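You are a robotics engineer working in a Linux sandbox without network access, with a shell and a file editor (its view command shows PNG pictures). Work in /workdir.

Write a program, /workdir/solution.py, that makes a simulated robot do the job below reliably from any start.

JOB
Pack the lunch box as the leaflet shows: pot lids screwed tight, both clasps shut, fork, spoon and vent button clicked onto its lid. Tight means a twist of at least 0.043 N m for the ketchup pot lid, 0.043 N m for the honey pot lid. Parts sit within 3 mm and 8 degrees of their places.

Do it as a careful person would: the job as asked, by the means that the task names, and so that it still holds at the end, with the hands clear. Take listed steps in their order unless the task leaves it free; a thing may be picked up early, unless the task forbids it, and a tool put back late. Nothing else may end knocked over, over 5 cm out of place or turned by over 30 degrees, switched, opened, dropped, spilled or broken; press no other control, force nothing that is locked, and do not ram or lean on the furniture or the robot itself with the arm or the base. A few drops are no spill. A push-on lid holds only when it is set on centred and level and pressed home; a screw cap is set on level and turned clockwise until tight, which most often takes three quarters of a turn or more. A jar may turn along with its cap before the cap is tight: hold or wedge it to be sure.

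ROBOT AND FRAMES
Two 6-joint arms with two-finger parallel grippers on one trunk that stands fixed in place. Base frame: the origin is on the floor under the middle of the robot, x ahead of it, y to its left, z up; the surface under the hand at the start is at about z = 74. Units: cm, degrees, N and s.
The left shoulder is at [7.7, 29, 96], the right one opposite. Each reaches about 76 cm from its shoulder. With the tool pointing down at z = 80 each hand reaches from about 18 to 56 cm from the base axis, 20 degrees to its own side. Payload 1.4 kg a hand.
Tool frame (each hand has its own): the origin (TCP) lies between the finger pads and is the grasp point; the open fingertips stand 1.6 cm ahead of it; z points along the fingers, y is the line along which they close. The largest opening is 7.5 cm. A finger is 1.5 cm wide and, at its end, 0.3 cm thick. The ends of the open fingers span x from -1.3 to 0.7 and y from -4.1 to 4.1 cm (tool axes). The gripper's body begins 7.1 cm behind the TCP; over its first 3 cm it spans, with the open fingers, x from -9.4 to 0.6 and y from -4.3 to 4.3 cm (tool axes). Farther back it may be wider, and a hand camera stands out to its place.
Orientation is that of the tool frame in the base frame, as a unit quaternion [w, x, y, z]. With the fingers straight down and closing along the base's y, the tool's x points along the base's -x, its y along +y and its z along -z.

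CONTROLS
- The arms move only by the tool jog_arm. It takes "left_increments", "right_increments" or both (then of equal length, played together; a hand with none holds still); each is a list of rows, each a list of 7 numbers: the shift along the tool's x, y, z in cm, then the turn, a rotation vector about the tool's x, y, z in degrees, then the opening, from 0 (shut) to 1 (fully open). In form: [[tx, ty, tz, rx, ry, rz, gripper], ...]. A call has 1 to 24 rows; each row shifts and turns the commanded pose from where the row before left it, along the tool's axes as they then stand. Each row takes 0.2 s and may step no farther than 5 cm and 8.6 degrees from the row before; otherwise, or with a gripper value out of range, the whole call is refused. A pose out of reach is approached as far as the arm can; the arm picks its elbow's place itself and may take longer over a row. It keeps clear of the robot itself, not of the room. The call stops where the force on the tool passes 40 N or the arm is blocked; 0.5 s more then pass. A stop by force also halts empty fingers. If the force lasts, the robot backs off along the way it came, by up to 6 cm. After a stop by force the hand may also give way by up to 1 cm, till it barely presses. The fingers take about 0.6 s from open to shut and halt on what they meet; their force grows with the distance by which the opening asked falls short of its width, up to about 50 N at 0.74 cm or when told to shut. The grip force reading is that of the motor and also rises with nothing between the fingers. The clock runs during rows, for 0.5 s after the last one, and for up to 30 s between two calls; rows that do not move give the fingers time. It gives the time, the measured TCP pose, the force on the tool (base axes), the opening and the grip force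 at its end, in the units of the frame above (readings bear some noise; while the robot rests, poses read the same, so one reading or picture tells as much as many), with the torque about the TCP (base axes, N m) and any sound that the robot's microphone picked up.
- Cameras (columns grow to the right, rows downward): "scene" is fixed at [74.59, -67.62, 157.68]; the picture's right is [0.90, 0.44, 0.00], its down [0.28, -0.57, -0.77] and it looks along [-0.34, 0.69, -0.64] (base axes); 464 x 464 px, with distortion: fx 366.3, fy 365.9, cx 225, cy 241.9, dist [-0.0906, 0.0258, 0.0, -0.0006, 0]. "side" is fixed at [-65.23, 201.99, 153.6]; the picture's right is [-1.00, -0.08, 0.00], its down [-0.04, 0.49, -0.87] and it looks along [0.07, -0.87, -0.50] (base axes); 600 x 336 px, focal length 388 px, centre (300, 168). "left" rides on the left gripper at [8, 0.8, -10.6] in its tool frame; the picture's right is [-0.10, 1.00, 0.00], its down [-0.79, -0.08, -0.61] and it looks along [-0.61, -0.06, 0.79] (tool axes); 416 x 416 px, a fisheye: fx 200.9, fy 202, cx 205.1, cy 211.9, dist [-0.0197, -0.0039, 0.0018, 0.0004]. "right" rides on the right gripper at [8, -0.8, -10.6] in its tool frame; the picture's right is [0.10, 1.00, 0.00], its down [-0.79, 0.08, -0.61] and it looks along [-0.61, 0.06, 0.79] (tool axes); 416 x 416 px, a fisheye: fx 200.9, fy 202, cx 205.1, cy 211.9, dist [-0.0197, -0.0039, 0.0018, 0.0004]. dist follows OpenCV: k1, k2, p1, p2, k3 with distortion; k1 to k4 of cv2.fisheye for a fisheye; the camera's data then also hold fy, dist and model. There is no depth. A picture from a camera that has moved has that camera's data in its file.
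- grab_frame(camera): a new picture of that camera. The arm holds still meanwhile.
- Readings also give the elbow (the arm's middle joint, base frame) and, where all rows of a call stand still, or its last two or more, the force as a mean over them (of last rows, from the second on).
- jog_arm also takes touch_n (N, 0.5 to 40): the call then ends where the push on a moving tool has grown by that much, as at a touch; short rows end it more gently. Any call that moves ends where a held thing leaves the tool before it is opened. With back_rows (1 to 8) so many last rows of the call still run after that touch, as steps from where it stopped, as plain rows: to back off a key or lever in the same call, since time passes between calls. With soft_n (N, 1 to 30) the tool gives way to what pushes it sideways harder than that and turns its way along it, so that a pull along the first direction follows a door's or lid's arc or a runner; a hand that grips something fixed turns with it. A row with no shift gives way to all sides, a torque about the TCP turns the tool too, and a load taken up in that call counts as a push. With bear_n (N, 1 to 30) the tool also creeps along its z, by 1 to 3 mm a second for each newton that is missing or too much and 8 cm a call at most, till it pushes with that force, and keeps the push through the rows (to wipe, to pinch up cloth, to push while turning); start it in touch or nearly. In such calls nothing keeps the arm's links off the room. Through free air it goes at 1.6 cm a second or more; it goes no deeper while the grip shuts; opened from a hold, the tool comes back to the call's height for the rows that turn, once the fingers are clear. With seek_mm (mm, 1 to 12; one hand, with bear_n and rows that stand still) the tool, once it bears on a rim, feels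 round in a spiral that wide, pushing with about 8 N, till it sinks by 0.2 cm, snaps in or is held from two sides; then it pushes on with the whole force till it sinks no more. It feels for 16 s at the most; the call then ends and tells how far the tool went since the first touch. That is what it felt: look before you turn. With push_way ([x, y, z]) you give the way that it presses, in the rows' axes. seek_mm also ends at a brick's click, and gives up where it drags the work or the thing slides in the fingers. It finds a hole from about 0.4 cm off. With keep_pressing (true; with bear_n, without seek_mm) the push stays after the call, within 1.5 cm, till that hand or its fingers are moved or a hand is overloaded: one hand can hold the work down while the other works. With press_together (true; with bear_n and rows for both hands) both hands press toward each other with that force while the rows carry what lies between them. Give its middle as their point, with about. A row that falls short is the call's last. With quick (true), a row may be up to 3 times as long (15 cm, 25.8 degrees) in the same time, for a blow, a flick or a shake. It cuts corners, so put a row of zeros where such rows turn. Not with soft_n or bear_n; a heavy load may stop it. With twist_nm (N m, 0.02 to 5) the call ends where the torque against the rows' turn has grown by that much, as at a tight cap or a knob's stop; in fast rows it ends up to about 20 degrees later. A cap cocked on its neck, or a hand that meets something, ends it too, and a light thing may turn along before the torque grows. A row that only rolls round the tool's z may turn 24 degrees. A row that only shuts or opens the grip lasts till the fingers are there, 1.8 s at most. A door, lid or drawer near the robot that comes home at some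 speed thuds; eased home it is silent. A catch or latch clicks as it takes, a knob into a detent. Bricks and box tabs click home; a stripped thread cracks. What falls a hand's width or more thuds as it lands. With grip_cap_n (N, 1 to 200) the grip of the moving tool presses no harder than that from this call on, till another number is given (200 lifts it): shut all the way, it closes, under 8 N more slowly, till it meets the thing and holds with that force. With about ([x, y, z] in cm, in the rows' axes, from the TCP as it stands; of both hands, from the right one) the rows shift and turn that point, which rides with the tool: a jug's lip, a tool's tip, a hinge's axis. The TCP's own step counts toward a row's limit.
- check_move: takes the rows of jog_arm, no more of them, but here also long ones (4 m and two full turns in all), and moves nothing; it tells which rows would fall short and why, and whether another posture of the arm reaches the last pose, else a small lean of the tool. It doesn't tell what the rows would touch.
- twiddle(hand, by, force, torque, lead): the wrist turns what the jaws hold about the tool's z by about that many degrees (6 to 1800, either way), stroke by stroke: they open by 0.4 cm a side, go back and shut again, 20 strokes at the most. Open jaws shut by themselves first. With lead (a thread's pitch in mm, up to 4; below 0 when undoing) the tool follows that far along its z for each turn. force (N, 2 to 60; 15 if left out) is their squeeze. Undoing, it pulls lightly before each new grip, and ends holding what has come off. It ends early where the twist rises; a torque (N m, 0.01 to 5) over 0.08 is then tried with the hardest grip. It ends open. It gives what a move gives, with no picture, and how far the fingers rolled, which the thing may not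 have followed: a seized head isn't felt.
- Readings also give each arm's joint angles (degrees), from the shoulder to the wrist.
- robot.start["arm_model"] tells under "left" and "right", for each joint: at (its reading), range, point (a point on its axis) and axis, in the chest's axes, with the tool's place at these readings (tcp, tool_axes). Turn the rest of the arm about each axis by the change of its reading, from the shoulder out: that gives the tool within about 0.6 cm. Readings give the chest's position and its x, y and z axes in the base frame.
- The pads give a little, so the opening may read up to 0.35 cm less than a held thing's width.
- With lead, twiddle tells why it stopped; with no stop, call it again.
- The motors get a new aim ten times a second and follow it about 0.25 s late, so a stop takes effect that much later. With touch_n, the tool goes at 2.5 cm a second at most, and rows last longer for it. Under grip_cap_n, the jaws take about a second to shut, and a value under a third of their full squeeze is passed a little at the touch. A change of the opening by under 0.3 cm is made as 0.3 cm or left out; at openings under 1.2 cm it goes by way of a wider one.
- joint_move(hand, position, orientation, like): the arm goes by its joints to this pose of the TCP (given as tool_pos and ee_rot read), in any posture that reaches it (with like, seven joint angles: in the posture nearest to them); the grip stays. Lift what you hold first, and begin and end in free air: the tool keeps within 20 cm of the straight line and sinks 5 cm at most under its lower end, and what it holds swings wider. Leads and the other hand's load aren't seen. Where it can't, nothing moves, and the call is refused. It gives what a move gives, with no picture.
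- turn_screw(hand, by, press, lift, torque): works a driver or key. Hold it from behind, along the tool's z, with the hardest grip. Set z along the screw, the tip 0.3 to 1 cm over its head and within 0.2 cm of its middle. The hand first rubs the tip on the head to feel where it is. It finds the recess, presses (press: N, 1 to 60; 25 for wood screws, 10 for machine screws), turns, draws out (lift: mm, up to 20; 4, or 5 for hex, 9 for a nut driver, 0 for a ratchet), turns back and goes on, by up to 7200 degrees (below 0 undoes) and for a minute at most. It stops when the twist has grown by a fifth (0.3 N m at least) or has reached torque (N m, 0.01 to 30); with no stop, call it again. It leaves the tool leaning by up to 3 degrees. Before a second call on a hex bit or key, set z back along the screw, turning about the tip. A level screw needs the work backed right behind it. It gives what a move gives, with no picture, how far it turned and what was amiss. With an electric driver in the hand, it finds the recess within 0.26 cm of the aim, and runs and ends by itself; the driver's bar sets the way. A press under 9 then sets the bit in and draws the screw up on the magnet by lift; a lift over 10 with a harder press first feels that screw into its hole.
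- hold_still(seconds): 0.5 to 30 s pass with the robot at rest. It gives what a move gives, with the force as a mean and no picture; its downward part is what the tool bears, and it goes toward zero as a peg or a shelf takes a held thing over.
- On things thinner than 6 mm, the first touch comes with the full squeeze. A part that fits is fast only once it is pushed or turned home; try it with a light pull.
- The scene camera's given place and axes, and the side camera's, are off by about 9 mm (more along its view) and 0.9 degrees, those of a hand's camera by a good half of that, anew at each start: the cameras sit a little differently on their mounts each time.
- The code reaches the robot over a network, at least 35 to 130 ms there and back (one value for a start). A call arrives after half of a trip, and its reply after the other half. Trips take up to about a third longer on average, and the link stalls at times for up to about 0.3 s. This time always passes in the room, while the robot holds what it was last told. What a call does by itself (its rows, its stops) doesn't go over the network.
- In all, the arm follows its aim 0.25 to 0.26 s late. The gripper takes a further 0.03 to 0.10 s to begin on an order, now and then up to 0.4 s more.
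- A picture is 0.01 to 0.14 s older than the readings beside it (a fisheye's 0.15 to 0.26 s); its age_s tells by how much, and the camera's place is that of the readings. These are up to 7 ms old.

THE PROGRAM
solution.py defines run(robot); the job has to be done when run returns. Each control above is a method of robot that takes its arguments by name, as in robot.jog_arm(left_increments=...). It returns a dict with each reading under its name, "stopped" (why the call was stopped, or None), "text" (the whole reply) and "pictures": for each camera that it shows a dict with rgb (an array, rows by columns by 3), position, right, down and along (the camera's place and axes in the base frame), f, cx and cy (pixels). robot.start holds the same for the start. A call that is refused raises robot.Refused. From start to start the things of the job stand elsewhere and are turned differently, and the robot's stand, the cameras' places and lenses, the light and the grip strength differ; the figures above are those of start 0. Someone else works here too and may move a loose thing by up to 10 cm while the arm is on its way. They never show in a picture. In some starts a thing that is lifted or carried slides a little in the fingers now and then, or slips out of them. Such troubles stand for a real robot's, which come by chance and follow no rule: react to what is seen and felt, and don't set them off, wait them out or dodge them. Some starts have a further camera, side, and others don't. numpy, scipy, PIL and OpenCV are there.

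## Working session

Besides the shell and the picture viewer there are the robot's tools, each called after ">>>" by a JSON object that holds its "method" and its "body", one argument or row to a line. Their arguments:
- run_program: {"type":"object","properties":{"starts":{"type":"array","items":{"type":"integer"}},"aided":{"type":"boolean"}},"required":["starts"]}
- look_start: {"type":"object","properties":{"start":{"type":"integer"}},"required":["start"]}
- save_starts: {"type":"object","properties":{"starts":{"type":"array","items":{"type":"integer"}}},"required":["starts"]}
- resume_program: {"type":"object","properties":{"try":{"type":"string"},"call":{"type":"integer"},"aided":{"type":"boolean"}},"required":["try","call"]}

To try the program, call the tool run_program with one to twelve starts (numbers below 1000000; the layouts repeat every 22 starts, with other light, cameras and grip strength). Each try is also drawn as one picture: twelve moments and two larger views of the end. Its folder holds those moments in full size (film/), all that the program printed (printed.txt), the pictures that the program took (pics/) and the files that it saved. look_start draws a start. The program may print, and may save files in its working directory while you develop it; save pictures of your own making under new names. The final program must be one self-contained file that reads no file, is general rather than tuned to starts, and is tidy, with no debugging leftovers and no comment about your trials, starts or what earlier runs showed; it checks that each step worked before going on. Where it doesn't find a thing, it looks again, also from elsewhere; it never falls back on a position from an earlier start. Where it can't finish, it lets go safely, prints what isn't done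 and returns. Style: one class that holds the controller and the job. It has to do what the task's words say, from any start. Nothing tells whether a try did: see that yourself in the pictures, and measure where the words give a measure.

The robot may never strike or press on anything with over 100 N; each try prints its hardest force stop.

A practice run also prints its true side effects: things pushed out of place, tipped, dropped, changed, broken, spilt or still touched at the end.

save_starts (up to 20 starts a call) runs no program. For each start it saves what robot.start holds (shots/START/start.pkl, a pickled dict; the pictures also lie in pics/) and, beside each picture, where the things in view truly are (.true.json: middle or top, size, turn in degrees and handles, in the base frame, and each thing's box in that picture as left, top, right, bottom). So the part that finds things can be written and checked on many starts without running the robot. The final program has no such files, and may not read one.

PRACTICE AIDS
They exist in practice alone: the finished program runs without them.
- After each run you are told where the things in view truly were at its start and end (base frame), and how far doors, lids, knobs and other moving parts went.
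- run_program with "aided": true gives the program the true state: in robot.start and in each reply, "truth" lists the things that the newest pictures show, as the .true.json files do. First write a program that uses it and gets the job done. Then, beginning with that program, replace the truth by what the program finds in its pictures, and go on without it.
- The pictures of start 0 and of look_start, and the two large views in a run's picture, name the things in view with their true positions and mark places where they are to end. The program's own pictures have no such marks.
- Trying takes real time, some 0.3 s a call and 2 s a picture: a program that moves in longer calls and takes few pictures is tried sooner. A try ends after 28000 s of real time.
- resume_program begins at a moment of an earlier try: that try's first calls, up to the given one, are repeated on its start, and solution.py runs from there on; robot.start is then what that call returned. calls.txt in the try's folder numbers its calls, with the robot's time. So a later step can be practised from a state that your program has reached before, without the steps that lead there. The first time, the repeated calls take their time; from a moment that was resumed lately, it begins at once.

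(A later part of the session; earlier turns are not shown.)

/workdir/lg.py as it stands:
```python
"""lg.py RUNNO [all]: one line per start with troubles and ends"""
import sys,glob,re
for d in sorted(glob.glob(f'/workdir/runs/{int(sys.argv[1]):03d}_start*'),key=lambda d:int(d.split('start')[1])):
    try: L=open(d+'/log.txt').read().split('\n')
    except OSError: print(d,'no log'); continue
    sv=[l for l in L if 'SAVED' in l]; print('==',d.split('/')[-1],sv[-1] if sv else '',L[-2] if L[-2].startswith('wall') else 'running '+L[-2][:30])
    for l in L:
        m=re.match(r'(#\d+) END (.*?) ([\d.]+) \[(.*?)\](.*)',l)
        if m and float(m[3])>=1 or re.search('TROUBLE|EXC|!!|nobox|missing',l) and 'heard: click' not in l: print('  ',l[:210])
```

>>> {"method": "run_program", "body": {
  "starts": [0,1,3,4,5,6,7,8],
  "aided": true
}}

```text
start 0: the program ran to its end; ended at 1297 s after 811 calls; force stops 0; side effects: none; picture: runs/052_start0/film.png
truly, at the start (base frame, cm): lunch box middle [50.6, 1.6, 77.6], turned -96.0 degrees; divider middle [51.0, -15.3, 77.5], turned -88.0 degrees; divider middle [51.2, -19.7, 77.5], turned -88.0 degrees; ice pack middle [48.3, -29.3, 75.5], turned -177.0 degrees; egg bread finger middle [58.5, -28.2, 75.6], turned -102.0 degrees; egg bread finger middle [41.5, -28.1, 75.6], turned 163.0 degrees; pink snack cup middle [30.5, 4.2, 76.1], turned -113.0 degrees; purple snack cup middle [28.2, -10.7, 76.1], turned 140.0 degrees; cherry tomato middle [38.7, -13.9, 76.2], turned -88.0 degrees; round cheese middle [53.8, 19.1, 75.8], turned -90.0 degrees; ketchup pot middle [38.5, 21.8, 76.5], turned 92.0 degrees; honey pot middle [25.4, 36.5, 76.5], turned 170.0 degrees; lunch box lid middle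 [45.6, 33.3, 76.2], turned 2.0 degrees; ketchup pot lid middle [23.6, 29.4, 75.2], turned -61.0 degrees; honey pot lid middle [26.3, 45.4, 74.6], turned 23.0 degrees; lunch fork middle [37.5, 12.6, 75.3], turned -88.0 degrees
truly, at the end (base frame, cm): lunch box middle [40.2, 1.7, 77.6], turned -68.0 degrees; divider middle [41.6, -1.9, 77.4], turned -68.0 degrees; divider middle [38.8, 5.4, 77.4], turned -68.0 degrees; ice pack middle [37.2, 8.8, 75.9], turned 112.0 degrees; egg bread finger middle [37.3, 8.9, 77.4], turned 112.0 degrees; pink snack cup middle [43.6, 3.2, 76.5], turned -150.0 degrees; round cheese middle [36.7, 0.4, 76.6], turned -48.0 degrees; ketchup pot middle [46.4, -4.1, 76.9], turned -152.0 degrees; honey pot middle [39.7, -6.8, 76.9], turned -166.0 degrees; lunch box lid middle [40.2, 1.7, 81.4], turned -68.0 degrees; honey pot lid middle [39.7, -6.8, 78.3], turned 93.0 degrees; lunch fork middle [44.2, 3.4, 81.6], turned -68.0 degrees; lunch spoon middle [36.1, 0.1, 81.6], turned -68.0 degrees; vent button middle [37.2, 9.2, 81.7], turned -4.0 degrees; left lunch box clasp middle [35.7, 13.0, 80.3], turned to -0.0 degrees (shut 0.0, open 100.0); red napkin middle [45.6, -47.2, 75.6], its own corners [[41.7, -50.0, 74.1], [36.1, -43.5, 74.1], [43.7, -37.6, 75.0], [56.6, -56.2, 74.1]], 27% lying open
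truly, parts that move: left lunch box clasp turns from 0 (shut) to 100 (open) degrees: -0 at the start, -0 to -0 on the way, -0 at the end
Trying again: the tomato has slipped out of the fingers.
The lunch box is packed.

start 1: the program ran to its end; ended at 1572 s after 1000 calls; force stops 0; side effects: lunch tomato broken; picture: runs/052_start1/film.png
truly, at the start (base frame, cm): lunch box middle [55.4, -9.6, 77.6], turned -88.0 degrees; divider middle [56.4, -29.9, 77.5], turned -88.0 degrees; divider middle [56.5, -34.3, 77.5], turned -88.0 degrees; ice pack middle [63.1, -41.8, 75.5], turned -71.0 degrees; egg bread finger middle [32.4, -47.2, 75.5], turned 125.0 degrees; egg bread finger middle [42.4, -44.8, 75.6], turned -12.0 degrees; pink snack cup middle [30.3, -35.1, 75.9], turned -157.0 degrees; purple snack cup middle [38.6, -35.1, 76.1], turned 89.0 degrees; cherry tomato middle [44.1, -28.4, 76.2], turned -88.0 degrees; round cheese middle [35.6, -11.8, 75.8], turned -177.0 degrees; ketchup pot middle [31.6, -1.3, 76.5], turned -97.0 degrees; honey pot middle [35.0, 5.3, 76.5], turned -88.0 degrees; lunch box lid middle [52.8, 24.6, 76.1], turned 4.0 degrees; ketchup pot lid middle [31.2, 13.7, 75.4], turned 167.0 degrees; honey pot lid middle [30.1, 19.9, 75.4], turned 0.0 degrees; lunch fork middle [43.0, -2.0, 75.3], turned -88.0 degrees
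truly, at the end (base frame, cm): lunch box middle [43.0, -6.7, 77.6], turned -104.0 degrees; divider middle [43.9, -2.9, 77.4], turned -104.0 degrees; divider middle [42.1, -10.5, 77.4], turned -104.0 degrees; ice pack middle [44.7, 0.9, 75.9], turned -104.0 degrees; egg bread finger middle [44.7, 0.8, 77.4], turned 77.0 degrees; egg bread finger middle [44.8, 0.9, 79.0], turned 77.0 degrees; pink snack cup middle [46.5, -7.5, 76.5], turned -112.0 degrees; purple snack cup middle [39.4, -5.8, 76.5], turned 79.0 degrees; round cheese middle [39.3, -5.8, 76.6], turned -88.0 degrees; ketchup pot middle [44.6, -15.1, 76.9], turned -24.0 degrees; honey pot middle [37.7, -13.3, 76.9], turned -122.0 degrees; lunch box lid middle [42.9, -6.7, 81.4], turned -104.0 degrees; ketchup pot lid middle [44.6, -15.1, 78.3], turned -57.0 degrees; honey pot lid middle [37.7, -13.3, 78.3], turned 171.0 degrees; lunch fork middle [47.2, -7.8, 81.6], turned -104.0 degrees; lunch spoon middle [38.6, -5.7, 81.6], turned -104.0 degrees
Trying again: the fork is not where it was.
Trying again: the cheese has slipped out of the fingers.
The lunch box is packed.

start 3: the program ran to its end; ended at 1482 s after 1007 calls; force stops 0; side effects: none; picture: runs/052_start3/film.png
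truly, at the start (base frame, cm): lunch box middle [48.5, -9.0, 77.6], turned -90.0 degrees; divider middle [49.0, -29.3, 77.5], turned -90.0 degrees; divider middle [49.0, -33.7, 77.5], turned -90.0 degrees; ice pack middle [55.9, -47.4, 75.2], turned 128.0 degrees; egg bread finger middle [35.4, -47.2, 75.3], turned -95.0 degrees; egg bread finger middle [34.4, -40.9, 75.6], turned -95.0 degrees; pink snack cup middle [24.9, -16.5, 76.1], turned -144.0 degrees; purple snack cup middle [29.3, -31.8, 76.1], turned -139.0 degrees; cherry tomato middle [36.7, -27.5, 76.2], turned -90.0 degrees; round cheese middle [22.5, -2.5, 75.5], turned -86.0 degrees; ketchup pot middle [26.6, -24.2, 76.5], turned 91.0 degrees; honey pot middle [25.7, 8.2, 76.5], turned 161.0 degrees; lunch box lid middle [45.6, 29.4, 76.1], turned -76.0 degrees; ketchup pot lid middle [54.2, 11.2, 75.4], turned -70.0 degrees; honey pot lid middle [24.4, 19.1, 75.4], turned -51.0 degrees; lunch fork middle [36.3, -1.0, 75.3], turned -90.0 degrees
truly, at the end (base frame, cm): lunch box middle [40.3, -6.9, 77.6], turned -69.0 degrees; divider middle [39.0, -3.2, 77.4], turned -69.0 degrees; divider middle [41.7, -10.5, 77.4], turned -69.0 degrees; egg bread finger middle [37.4, 0.2, 77.4], turned -69.0 degrees; pink snack cup middle [43.7, -5.6, 76.5], turned -162.0 degrees; honey pot middle [39.7, -15.5, 76.9], turned -82.0 degrees; lunch box lid middle [40.3, -7.0, 81.4], turned -69.0 degrees; ketchup pot lid middle [46.4, -12.9, 78.3], turned 95.0 degrees; honey pot lid middle [39.7, -15.5, 78.3], turned 48.0 degrees; lunch fork middle [44.5, -5.4, 81.6], turned -68.0 degrees; lunch spoon middle [36.3, -8.6, 81.6], turned -68.0 degrees; vent button middle [37.4, 0.5, 81.7], turned -58.0 degrees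; right lunch box clasp middle [44.7, -18.2, 80.3], turned to -0.0 degrees (shut 0.0, open 100.0); divider stand middle [49.0, -31.5, 75.7], turned -90.0 degrees; egg carrier middle [47.5, 52.5, 77.0], turned -90.0 degrees; red napkin middle [45.6, -62.2, 75.6], its own corners [[41.7, -65.0, 74.1], [36.1, -58.5, 74.1], [43.7, -52.6, 75.0], [56.6, -71.2, 74.1]], 27% lying open
truly, parts that move: right lunch box clasp turns from 0 (shut) to 100 (open) degrees: -0 at the start, -0 to -0 on the way, -0 at the end
Trying again: the box is not where it was.
The lunch box is packed.

start 4: the program ran to its end; ended at 1288 s after 808 calls; force stops 0; side effects: none; picture: runs/052_start4/film.png
truly, at the start (base frame, cm): lunch box middle [53.7, 3.6, 77.6], turned -89.0 degrees; divider middle [54.5, -16.7, 77.5], turned -89.0 degrees; divider middle [54.5, -21.1, 77.5], turned -89.0 degrees; ice pack middle [58.4, -30.2, 75.5], turned 101.0 degrees; egg bread finger middle [37.6, -22.2, 75.6], turned -86.0 degrees; egg bread finger middle [29.8, -34.1, 75.4], turned -142.0 degrees; pink snack cup middle [28.3, -6.1, 76.0], turned 71.0 degrees; purple snack cup middle [41.1, -31.2, 76.1], turned -176.0 degrees; cherry tomato middle [42.1, -15.1, 76.2], turned -89.0 degrees; round cheese middle [30.2, 5.5, 75.8], turned -7.0 degrees; ketchup pot middle [35.5, 16.1, 76.5], turned -75.0 degrees; honey pot middle [26.5, 15.3, 76.1], turned -35.0 degrees; lunch box lid middle [52.7, 30.3, 76.2], turned -88.0 degrees; ketchup pot lid middle [34.3, 22.6, 75.4], turned 161.0 degrees; honey pot lid middle [27.2, 37.8, 75.1], turned 3.0 degrees; lunch fork middle [41.3, 11.4, 75.3], turned -89.0 degrees
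truly, at the end (base frame, cm): lunch box middle [40.8, 0.7, 77.6], turned -77.0 degrees; divider middle [41.8, -3.2, 77.4], turned -77.0 degrees; divider middle [39.9, 4.4, 77.4], turned -77.0 degrees; ketchup pot middle [46.1, -6.1, 76.9], turned 0.0 degrees; lunch box lid middle [40.8, 0.8, 81.4], turned -77.0 degrees; ketchup pot lid middle [46.1, -6.1, 78.3], turned -84.0 degrees; honey pot lid middle [39.0, -7.7, 78.3], turned 51.0 degrees; lunch fork middle [45.0, 1.7, 81.6], turned -77.0 degrees; lunch spoon middle [36.5, -0.2, 81.6], turned -78.0 degrees; vent button middle [39.0, 8.6, 81.7], turned 31.0 degrees; left lunch box clasp middle [38.2, 12.5, 80.3], turned to -0.0 degrees (shut 0.0, open 100.0); red napkin middle [50.6, -52.2, 75.6], its own corners [[46.7, -55.0, 74.1], [41.1, -48.5, 74.1], [48.7, -42.6, 75.0], [61.6, -61.2, 74.1]], 27% lying open; right lunch box clasp middle [43.5, -11.1, 80.3], turned to -0.0 degrees (shut 0.0, open 100.0); divider stand middle [54.5, -18.9, 75.7], turned -90.0 degrees; egg bread half middle [33.0, -71.5, 74.8], turned -86.0 degrees; egg carrier middle [52.5, 62.5, 77.0], turned -90.0 degrees
truly, parts that move: left lunch box clasp turns from 0 (shut) to 100 (open) degrees: -0 at the start, -0 to -0 on the way, -0 at the end; right lunch box clasp turns from 0 (shut) to 100 (open) degrees: -0 at the start, -0 to -0 on the way, -0 at the end
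The lunch box is packed.

start 5: the program ran to its end; ended at 981 s after 661 calls; force stops 0; side effects: lunch divider0 is still touched; lunch divider1 is still touched; picture: runs/052_start5/film.png
truly, at the start (base frame, cm): lunch box middle [52.4, -17.1, 77.6], turned 85.0 degrees; divider middle [49.0, -34.3, 77.5], turned -90.0 degrees; divider middle [49.0, -38.7, 77.5], turned -90.0 degrees; ice pack middle [44.8, -48.9, 75.5], turned 162.0 degrees; egg bread finger middle [32.0, -39.5, 75.6], turned -87.0 degrees; egg bread finger middle [28.6, -51.2, 75.5], turned -161.0 degrees; pink snack cup middle [29.0, -22.5, 76.1], turned -90.0 degrees; purple snack cup middle [24.2, -31.8, 76.1], turned -73.0 degrees; cherry tomato middle [36.7, -32.5, 76.2], turned -90.0 degrees; round cheese middle [39.8, 3.5, 75.8], turned -15.0 degrees; ketchup pot middle [28.2, -11.1, 76.5], turned -169.0 degrees; honey pot middle [24.8, 3.0, 76.5], turned 144.0 degrees; lunch box lid middle [45.0, 14.5, 76.2], turned 0.0 degrees; ketchup pot lid middle [25.3, 10.6, 75.4], turned 135.0 degrees; honey pot lid middle [22.6, 23.2, 75.0], turned -172.0 degrees; lunch fork middle [36.3, -6.0, 75.3], turned -90.0 degrees
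truly, at the end (base frame, cm): lunch box middle [20.6, -37.7, 95.8], turned 90.0 degrees; divider middle [20.4, -41.9, 96.9], turned -90.0 degrees; divider middle [20.6, -33.9, 96.9], turned -90.0 degrees; ice pack middle [20.4, -45.4, 93.0], turned -90.0 degrees; egg bread finger middle [18.2, -47.2, 94.1], turned -90.0 degrees; egg bread finger middle [18.1, -47.5, 95.7], turned -90.0 degrees; pink snack cup middle [29.0, -22.5, 76.1], turned -90.0 degrees; purple snack cup middle [24.2, -37.7, 94.9], turned -55.0 degrees; cherry tomato middle [32.3, -34.4, 76.2], turned -46.0 degrees; round cheese middle [35.1, -47.6, 75.8], turned -84.0 degrees; ketchup pot middle [28.2, -11.1, 76.5], turned -169.0 degrees; honey pot middle [24.8, 3.0, 76.5], turned 144.0 degrees; lunch box lid middle [45.0, 14.5, 76.2], turned 0.0 degrees; ketchup pot lid middle [25.3, 10.6, 75.4], turned 135.0 degrees; honey pot lid middle [22.6, 23.2, 75.0], turned -172.0 degrees; lunch fork middle [29.7, -0.1, 75.3], turned -120.0 degrees
Trying again: the cheese is not where it was.
Trying again: the purple cup is not in its place.
Trying again: the box is not where it was.
Trying again: the box is not where it was.
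Trying again: the box is not where it was.
Trying again: the box is not where it was.
Trying again: the box is not where it was.
Not done: purple cup, pink cup, cheese, tomato, honey pot, ketchup pot, honey pot lid, ketchup pot lid, box lid, vent button, spoon, fork, clasps

start 6: the program ran to its end; ended at 1317 s after 848 calls; force stops 0; side effects: none; picture: runs/052_start6/film.png
truly, at the start (base frame, cm): lunch box middle [54.5, -3.9, 77.6], turned -89.0 degrees; divider middle [55.4, -24.2, 77.5], turned -89.0 degrees; divider middle [55.5, -28.6, 77.5], turned -89.0 degrees; ice pack middle [58.8, -40.1, 75.5], turned -105.0 degrees; egg bread finger middle [38.5, -29.8, 75.6], turned -86.0 degrees; egg bread finger middle [38.9, -40.2, 75.6], turned -90.0 degrees; pink snack cup middle [30.4, -11.3, 76.1], turned -154.0 degrees; purple snack cup middle [35.4, -21.6, 76.1], turned -89.0 degrees; cherry tomato middle [43.1, -22.7, 76.2], turned -89.0 degrees; round cheese middle [27.4, -24.7, 75.0], turned 15.0 degrees; ketchup pot middle [36.5, 3.4, 76.5], turned -143.0 degrees; honey pot middle [31.5, 13.9, 76.5], turned -88.0 degrees; lunch box lid middle [55.9, 32.7, 76.0], turned 108.0 degrees; ketchup pot lid middle [30.8, 19.8, 75.4], turned 179.0 degrees; honey pot lid middle [28.3, 26.6, 75.2], turned -177.0 degrees; lunch fork middle [42.2, 3.8, 75.3], turned -89.0 degrees
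truly, at the end (base frame, cm): lunch box middle [41.2, 0.9, 77.6], turned -82.0 degrees; divider middle [41.7, -3.0, 77.4], turned -82.0 degrees; divider middle [40.6, 4.7, 77.4], turned -82.0 degrees; egg bread finger middle [40.0, 8.7, 77.4], turned -81.0 degrees; egg bread finger middle [39.9, 8.5, 79.0], turned -81.0 degrees; pink snack cup middle [44.8, 1.5, 76.5], turned -29.0 degrees; purple snack cup middle [37.7, 0.4, 76.5], turned -95.0 degrees; ketchup pot middle [45.9, -6.2, 76.9], turned -10.0 degrees; honey pot middle [38.8, -7.3, 76.9], turned 161.0 degrees; lunch box lid middle [41.2, 0.8, 81.4], turned -82.0 degrees; ketchup pot lid middle [45.9, -6.2, 78.3], turned -13.0 degrees; honey pot lid middle [38.8, -7.3, 78.3], turned 50.0 degrees; lunch fork middle [45.5, 1.5, 81.6], turned -81.0 degrees; lunch spoon middle [36.8, 0.2, 81.6], turned -82.0 degrees; vent button middle [40.0, 8.8, 81.7], turned -7.0 degrees; left lunch box clasp middle [39.5, 12.9, 80.3], turned to -0.0 degrees (shut 0.0, open 100.0)
truly, parts that move: right lunch box clasp turns from 0 (shut) to 100 (open) degrees: 100 at the start, -0 to 100 on the way, -0 at the end; left lunch box clasp turns from 0 (shut) to 100 (open) degrees: 100 at the start, -0 to 100 on the way, -0 at the end
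The lunch box is packed.

start 7: the program ran to its end; ended at 1578 s after 974 calls; force stops 0; side effects: none; picture: runs/052_start7/film.png
truly, at the start (base frame, cm): lunch box middle [55.0, -6.3, 77.6], turned 84.0 degrees; divider middle [54.1, -29.4, 77.5], turned -90.0 degrees; divider middle [54.1, -33.8, 77.5], turned -90.0 degrees; ice pack middle [57.9, -40.8, 75.5], turned -69.0 degrees; egg bread finger middle [33.8, -36.4, 75.6], turned 80.0 degrees; egg bread finger middle [34.6, -46.4, 75.5], turned -67.0 degrees; pink snack cup middle [30.7, -18.0, 76.1], turned 105.0 degrees; purple snack cup middle [34.1, -26.5, 76.1], turned -90.0 degrees; cherry tomato middle [41.8, -27.7, 76.2], turned -90.0 degrees; round cheese middle [33.9, -9.2, 75.8], turned -90.0 degrees; ketchup pot middle [25.8, 25.9, 75.7], turned -45.0 degrees; honey pot middle [33.3, 6.3, 76.5], turned -90.0 degrees; lunch box lid middle [58.4, 21.4, 76.1], turned -2.0 degrees; ketchup pot lid middle [36.8, 30.3, 74.6], turned -177.0 degrees; honey pot lid middle [36.3, 21.5, 75.4], turned 30.0 degrees; lunch fork middle [41.2, -1.2, 75.3], turned -90.0 degrees
truly, at the end (base frame, cm): lunch box middle [40.6, -11.3, 77.6], turned 113.0 degrees; divider middle [42.1, -15.0, 77.4], turned -67.0 degrees; divider middle [39.1, -7.7, 77.4], turned -67.0 degrees; egg bread finger middle [43.6, -18.5, 77.4], turned 114.0 degrees; egg bread finger middle [43.8, -18.5, 79.0], turned -66.0 degrees; pink snack cup middle [37.3, -12.7, 76.5], turned 99.0 degrees; purple snack cup middle [43.9, -9.8, 76.5], turned -111.0 degrees; round cheese middle [44.0, -9.8, 76.6], turned -112.0 degrees; ketchup pot middle [34.1, -5.6, 76.9], turned 179.0 degrees; honey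 pot middle [40.7, -2.7, 76.9], turned 129.0 degrees; lunch box lid middle [40.5, -11.3, 81.4], turned 113.0 degrees; ketchup pot lid middle [34.1, -5.6, 78.3], turned -47.0 degrees; honey pot lid middle [40.7, -2.7, 78.3], turned -11.0 degrees; lunch fork middle [36.4, -13.1, 81.6], turned 113.0 degrees; lunch spoon middle [44.5, -9.6, 81.6], turned 113.0 degrees; vent button middle [43.7, -18.7, 81.7], turned 154.0 degrees
Trying again: the fingers do not get down beside the ketchup pot lid.
Trying again: the fingers do not get down beside the ketchup pot lid.
The lunch box is packed.

start 8: the program ran to its end; ended at 1350 s after 824 calls; force stops 0; side effects: none; picture: runs/052_start8/film.png
truly, at the start (base frame, cm): lunch box middle [53.1, -14.6, 77.6], turned -90.0 degrees; divider middle [53.5, -34.9, 77.5], turned -90.0 degrees; divider middle [53.5, -39.3, 77.5], turned -90.0 degrees; ice pack middle [57.2, -50.3, 75.5], turned -126.0 degrees; egg bread finger middle [36.4, -40.0, 75.6], turned -87.0 degrees; egg bread finger middle [34.0, -46.6, 75.6], turned 97.0 degrees; pink snack cup middle [41.2, -55.2, 75.3], turned -177.0 degrees; purple snack cup middle [33.5, -31.8, 76.1], turned -90.0 degrees; cherry tomato middle [41.2, -33.0, 76.2], turned -90.0 degrees; round cheese middle [27.4, -10.4, 75.5], turned 10.0 degrees; ketchup pot middle [47.7, 1.5, 76.5], turned 179.0 degrees; honey pot middle [30.1, 1.0, 76.5], turned -170.0 degrees; lunch box lid middle [54.1, 20.3, 76.0], turned -20.0 degrees; ketchup pot lid middle [60.8, 2.3, 75.4], turned -103.0 degrees; honey pot lid middle [31.2, 17.3, 75.4], turned 104.0 degrees; lunch fork middle [40.9, -6.5, 75.3], turned -90.0 degrees
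truly, at the end (base frame, cm): lunch box middle [40.0, -5.5, 77.6], turned -81.0 degrees; divider middle [39.2, -1.7, 77.4], turned -80.0 degrees; divider middle [40.5, -9.4, 77.4], turned -81.0 degrees; egg bread finger middle [38.6, 2.0, 77.4], turned -80.0 degrees; pink snack cup middle [43.5, -4.8, 76.5], turned -137.0 degrees; purple snack cup middle [36.4, -6.1, 76.5], turned -80.0 degrees; ketchup pot middle [44.8, -12.5, 76.9], turned -79.0 degrees; honey pot middle [37.8, -13.8, 76.9], turned -107.0 degrees; lunch box lid middle [39.9, -5.6, 81.4], turned -81.0 degrees; ketchup pot lid middle [44.8, -12.5, 78.3], turned 12.0 degrees; honey pot lid middle [37.8, -13.8, 78.3], turned -134.0 degrees; lunch fork middle [44.2, -4.8, 81.6], turned -81.0 degrees; lunch spoon middle [35.6, -6.3, 81.6], turned -80.0 degrees; vent button middle [38.6, 2.3, 81.7], turned 100.0 degrees; right lunch box clasp middle [41.9, -17.5, 80.3], turned to -0.0 degrees (shut 0.0, open 100.0); divider stand middle [53.4, -36.8, 75.7], turned -91.0 degrees
truly, parts that move: right lunch box clasp turns from 0 (shut) to 100 (open) degrees: -0 at the start, -0 to -0 on the way, -0 at the end
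Trying again: the box's way is no longer clear.
The lunch box is packed.
```

```bash
cd /workdir
python3 lg.py 52 | cut -c1-150; python3 t_end.py 52 v | cut -c1-150
```

```text
== 052_start0 #808 SAVED end wall 1796 cpu 92 mem 270
   #132 !! [] stopped in row 14 (right hand): the held thing left the tool; the commanded pose is now the measured one
   #132 TROUBLE the tomato has slipped out of the fingers lose:927 < send:908 < go:972 < glide:977 < travel:1645
== 052_start1 #997 SAVED end wall 2238 cpu 122 mem 437
   #86 TROUBLE the fork is not where it was locate:1667 < approach:1757 < pick:1766 < set_aside:1824 < bring_box:1853
   #183 !! [] stopped in row 6 (left hand): the held thing left the tool; the commanded pose is now the measured one
   #183 TROUBLE the cheese has slipped out of the fingers lose:927 < send:908 < go:972 < glide:977 < travel:1645
   #827 END box lid 1.28 [-.13 -.25 .20 -.83 -.46 .14] [-.05 -.22 5.20 1.00 2.00]
== 052_start3 #1004 SAVED end wall 2182 cpu 87 mem 270
   #392 END cheese 1.08 [-.03 .19 .36 1.71 .17 -.28] [-.09 -3.42 .80 23.0 .00]
   #705 nobox (np.float32(0.4117573), np.float32(64.23414))
   #705 nobox (np.float32(0.5124588), np.float32(73.28161))
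   #705 nobox (np.float32(0.49572504), np.float32(70.88868))
   #705 TROUBLE the box is not where it was seen_box:1697 < inspect:1674 < put:1909 < pack:1888 < attempt:2204
== 052_start4 #805 SAVED end wall 1899 cpu 80 mem 268
== 052_start5 #659 SAVED purple cup wall 1690 cpu 86 mem 429
   #84 TROUBLE the cheese is not where it was locate:1667 < approach:1757 < pick:1766 < set_aside:1824 < bring_box:1853
   #326 END bread 1.20 [-.02 -.26 .17 1.90 .65 -.08] [-7.74 -.21 1.80 -180.0 .00]
   #417 TROUBLE the purple cup is not in its place inspect:1683 < lay:1977 < put:1903 < pack:1888 < attempt:2204
   #467 nobox (np.float32(0.019947536), np.float32(6.6425295))
   #467 nobox (np.float32(0.04776513), np.float32(16.192379))
   #467 nobox (np.float32(0.27849817), np.float32(99.14535))
   #467 TROUBLE the box is not where it was seen_box:1697 < look_again:1292 < attempt:2203
   #515 nobox (np.float32(0.057026807), np.float32(18.077497))
   #515 nobox (np.float32(0.2512118), np.float32(79.131714))
   #515 nobox (np.float32(0.2740467), np.float32(96.46444))
   #515 TROUBLE the box is not where it was seen_box:1697 < look_again:1292 < attempt:2203
   #563 nobox (np.float32(0.03258274), np.float32(7.2007856))
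   #563 nobox (np.float32(0.039351456), np.float32(8.65732))
   #563 nobox (np.float32(0.15312178), np.float32(41.036636))
   #563 TROUBLE the box is not where it was seen_box:1697 < look_again:1292 < attempt:2203
   #611 nobox (np.float32(0.025280388), np.float32(8.367808))
   #611 nobox (np.float32(0.042272322), np.float32(14.03441))
   #611 nobox (np.float32(0.2857097), np.float32(96.28417))
   #611 TROUBLE the box is not where it was seen_box:1697 < look_again:1292 < attempt:2203
   #659 nobox (np.float32(0.08760939), np.float32(27.772175))
   #659 nobox (np.float32(0.27456352), np.float32(86.76207))
   #659 nobox (np.float32(0.28440478), np.float32(95.84441))
   #659 TROUBLE the box is not where it was seen_box:1697 < look_again:1292 < attempt:2203
== 052_start6 #845 SAVED end wall 1931 cpu 79 mem 270
== 052_start7 #971 SAVED end wall 2247 cpu 92 mem 437
   #272 END ice pack 1.39 [0.23 -.20 .01 .06 -.98 -.13] [-7.51 -.16 .40 -180.0 .00]
   #610 TROUBLE the fingers do not get down beside the ketchup pot lid pick:1775 < fetch:1873 < put:1897 < pack:1888 < attempt:2204
   #678 TROUBLE the fingers do not get down beside the ketchup pot lid pick:1775 < fetch:1873 < put:1897 < pack:1888 < attempt:2204
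== 052_start8 #821 SAVED end wall 1933 cpu 92 mem 270
   #146 TROUBLE the box's way is no longer clear bring_box:1856 < pack:1886 < attempt:2204
divider         n=16 true mean [0.   0.01 0.  ] sd [0.05 0.08 0.  ] max 0.18 | est err mean [ 0.01 -0.   -0.  ] sd [0.06 0.11 0.09]
      7#242 est [ 0.07  0.12  0.12 -0.61 -3.17 -0.28] true [ 0.   -0.09  0.  ] [-180.    0.]
ice pack        n=8 true mean [ 0.05 -0.04  0.  ] sd [0.12 0.09 0.  ] max 0.33 | est err mean [ 0.   -0.01  0.11] sd [0.04 0.03 0.05]
      7#272 est [ 0.23 -0.2   0.01  0.06 -0.98 -0.13] true [ 0.29 -0.16  0.  ] [-180.    0.]
bread           n=17 true mean [ 0.01 -0.06 -0.03] sd [0.07 0.09 0.01] max 0.22 | est err mean [0.   0.   0.12] sd [0.03 0.05 0.07]
      5#326 est [-0.02 -0.26  0.17  1.9   0.65 -0.08] true [ 0.06 -0.21 -0.02] [-180.    0.]
      6#306 est [ 0.06 -0.17  0.04 -0.57 -2.36 -0.34] true [ 0.07 -0.19 -0.04] [0. 0.]
purple cup      n=7 true mean [-0.01 -0.02  0.  ] sd [0.06 0.05 0.  ] max 0.13 | est err mean [ 0.04 -0.01  0.07] sd [0.05 0.04 0.02]
pink cup        n=7 true mean [-0.03  0.05  0.  ] sd [0.1  0.04 0.  ] max 0.24 | est err mean [ 0.02 -0.01  0.11] sd [0.06 0.03 0.04]
      8#379 est [-0.11  0.07  0.06  0.06 -0.75  1.3 ] true [-0.23  0.08  0.  ] [-56.   0.]
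cheese          n=8 true mean [-0.05  0.04  0.  ] sd [0.09 0.17 0.  ] max 0.26 | est err mean [ 0.01 -0.    0.18] sd [0.06 0.05 0.09]
      1#564 est [ 0.03 -0.18  0.19 -0.57  1.19 -0.56] true [-0.04 -0.21  0.  ] [16.  0.]
      3#392 est [-0.03  0.19  0.36  1.71  0.17 -0.28] true [-0.09  0.18  0.  ] [23.  0.]
      3#430 est [-0.07  0.09  0.25 -0.63 -0.28  0.45] true [-0.09  0.18  0.  ] [8. 0.]
      4#438 est [-0.1   0.16  0.07  1.36 -1.18 -1.22] true [-0.18  0.15  0.  ] [57.  0.]
      8#404 est [ 0.06  0.18  0.14 -0.14 -1.5  -1.34] true [0.08 0.25 0.  ] [57.  0.]
tomato          n=7 true mean [ 0.02  0.01 -0.16] sd [0.07 0.04 0.38] max 0.16 | est err mean [-0.03  0.01  0.16] sd [0.08 0.05 0.42]
      0#464 est [-0.13  0.04  0.08 -0.24  0.48 -2.17] true [-0.02  0.08 -1.1 ] [70. 64.]
honey pot       n=7 true mean [-0.02 -0.03  0.  ] sd [0.04 0.05 0.  ] max 0.10 | est err mean [-0.    0.    0.04] sd [0.04 0.06 0.04]
ketchup pot     n=7 true mean [ 0.01 -0.03  0.  ] sd [0.08 0.05 0.  ] max 0.15 | est err mean [-0.02  0.    0.08] sd [0.08 0.06 0.02]
honey pot lid   n=7 true mean [-0.03  0.02  0.  ] sd [0.05 0.06 0.  ] max 0.15 | est err mean [ 0.02 -0.05  0.08] sd [0.06 0.05 0.05]
ketchup pot lid n=7 true mean [-0.05  0.01  0.  ] sd [0.03 0.07 0.  ] max 0.16 | est err mean [ 0.01 -0.01  0.12] sd [0.05 0.05 0.02]
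box lid         n=8 true mean [-0.02 -0.01  0.05] sd [0.04 0.09 0.  ] max 0.23 | est err mean [-0.01 -0.    0.  ] sd [0.06 0.02 0.07]
      1#827 est [-0.13 -0.25  0.2  -0.83 -0.46  0.14] true [-0.05 -0.22  0.05] [1. 2.]
fork            n=7 true mean [-0.05 -0.05 -0.05] sd [0.05 0.1  0.  ] max 0.18 | est err mean [0.07 0.04 0.11] sd [0.04 0.09 0.04]
spoon           n=3 true mean [ 0.    0.04 -0.05] sd [0.02 0.06 0.  ] max 0.12 | est err mean [-0.06 -0.05  0.1 ] sd [0.03 0.05 0.  ]
vent button     n=1 true mean [-0.05  0.02 -0.05] sd [0. 0. 0.] max 0.05 | est err mean [-0.03  0.03  0.22] sd [0. 0. 0.]
```

```bash
cd /workdir; ls; wc -l src/*.py; cp -r src src_ctx13_start
```

```text
boxfits.pkl
build.py
cal.pkl
cal0.pkl
cam.py
crop.py
dev.py
dev2.py
ed.py
ex
lay.py
lg.py
ll.py
mkr.sh
mounts.pkl
ortho.py
pics
replay.py
runs
shots
show.py
solution.py
src
src_ctx10_start
src_ctx11_start
src_ctx12_start
src_ctx8_start
src_ctx9_start
start0
t_b1.py
t_b2.py
t_box.py
t_c.py
t_cal.py
t_cal2.py
t_cal3.py
t_cal4.py
t_circ.py
t_cl.py
t_col.py
t_d1.py
t_dv.py
t_ekf.py
t_end.py
t_f2.py
t_f3.py
t_fing.py
t_fr.py
t_g2.py
t_g3.py
t_g4.py
t_g5.py
t_g6.py
t_g7.py
t_g8.py
t_geo.py
t_ih.py
t_k.py
t_kin.py
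t_kp.py
t_lay.py
t_lead.py
t_leaf.py
t_leaf2.py
t_lid.py
t_m.py
t_mv.py
t_nb.py
t_p1.py
t_p2.py
t_p3.py
t_path.py
t_pl.py
t_pl2.py
t_rim.py
t_room.py
t_s1.py
t_s10.py
t_s11.py
t_s2.py
t_s3.py
t_s4.py
t_s5.py
t_s6.py
t_s7.py
t_s8.py
t_s9.py
t_soft.py
t_sv.py
t_t.py
t_tom.py
t_tool.py
t_tr.py
t_v.py
t_vb.py
t_w.py
t_x.py
t_x2.py
v
v7.pkl
vv.py
   212 src/a_geom.py
   316 src/b_vision.py
   298 src/c_parts.py
   240 src/d_control.py
    44 src/e_see.py
    30 src/f_views.py
   154 src/g_survey.py
   127 src/h_find.py
   182 src/i_plan.py
   224 src/j_handle.py
   332 src/k_steps.py
    55 src/l_job.py
  2214 total
```

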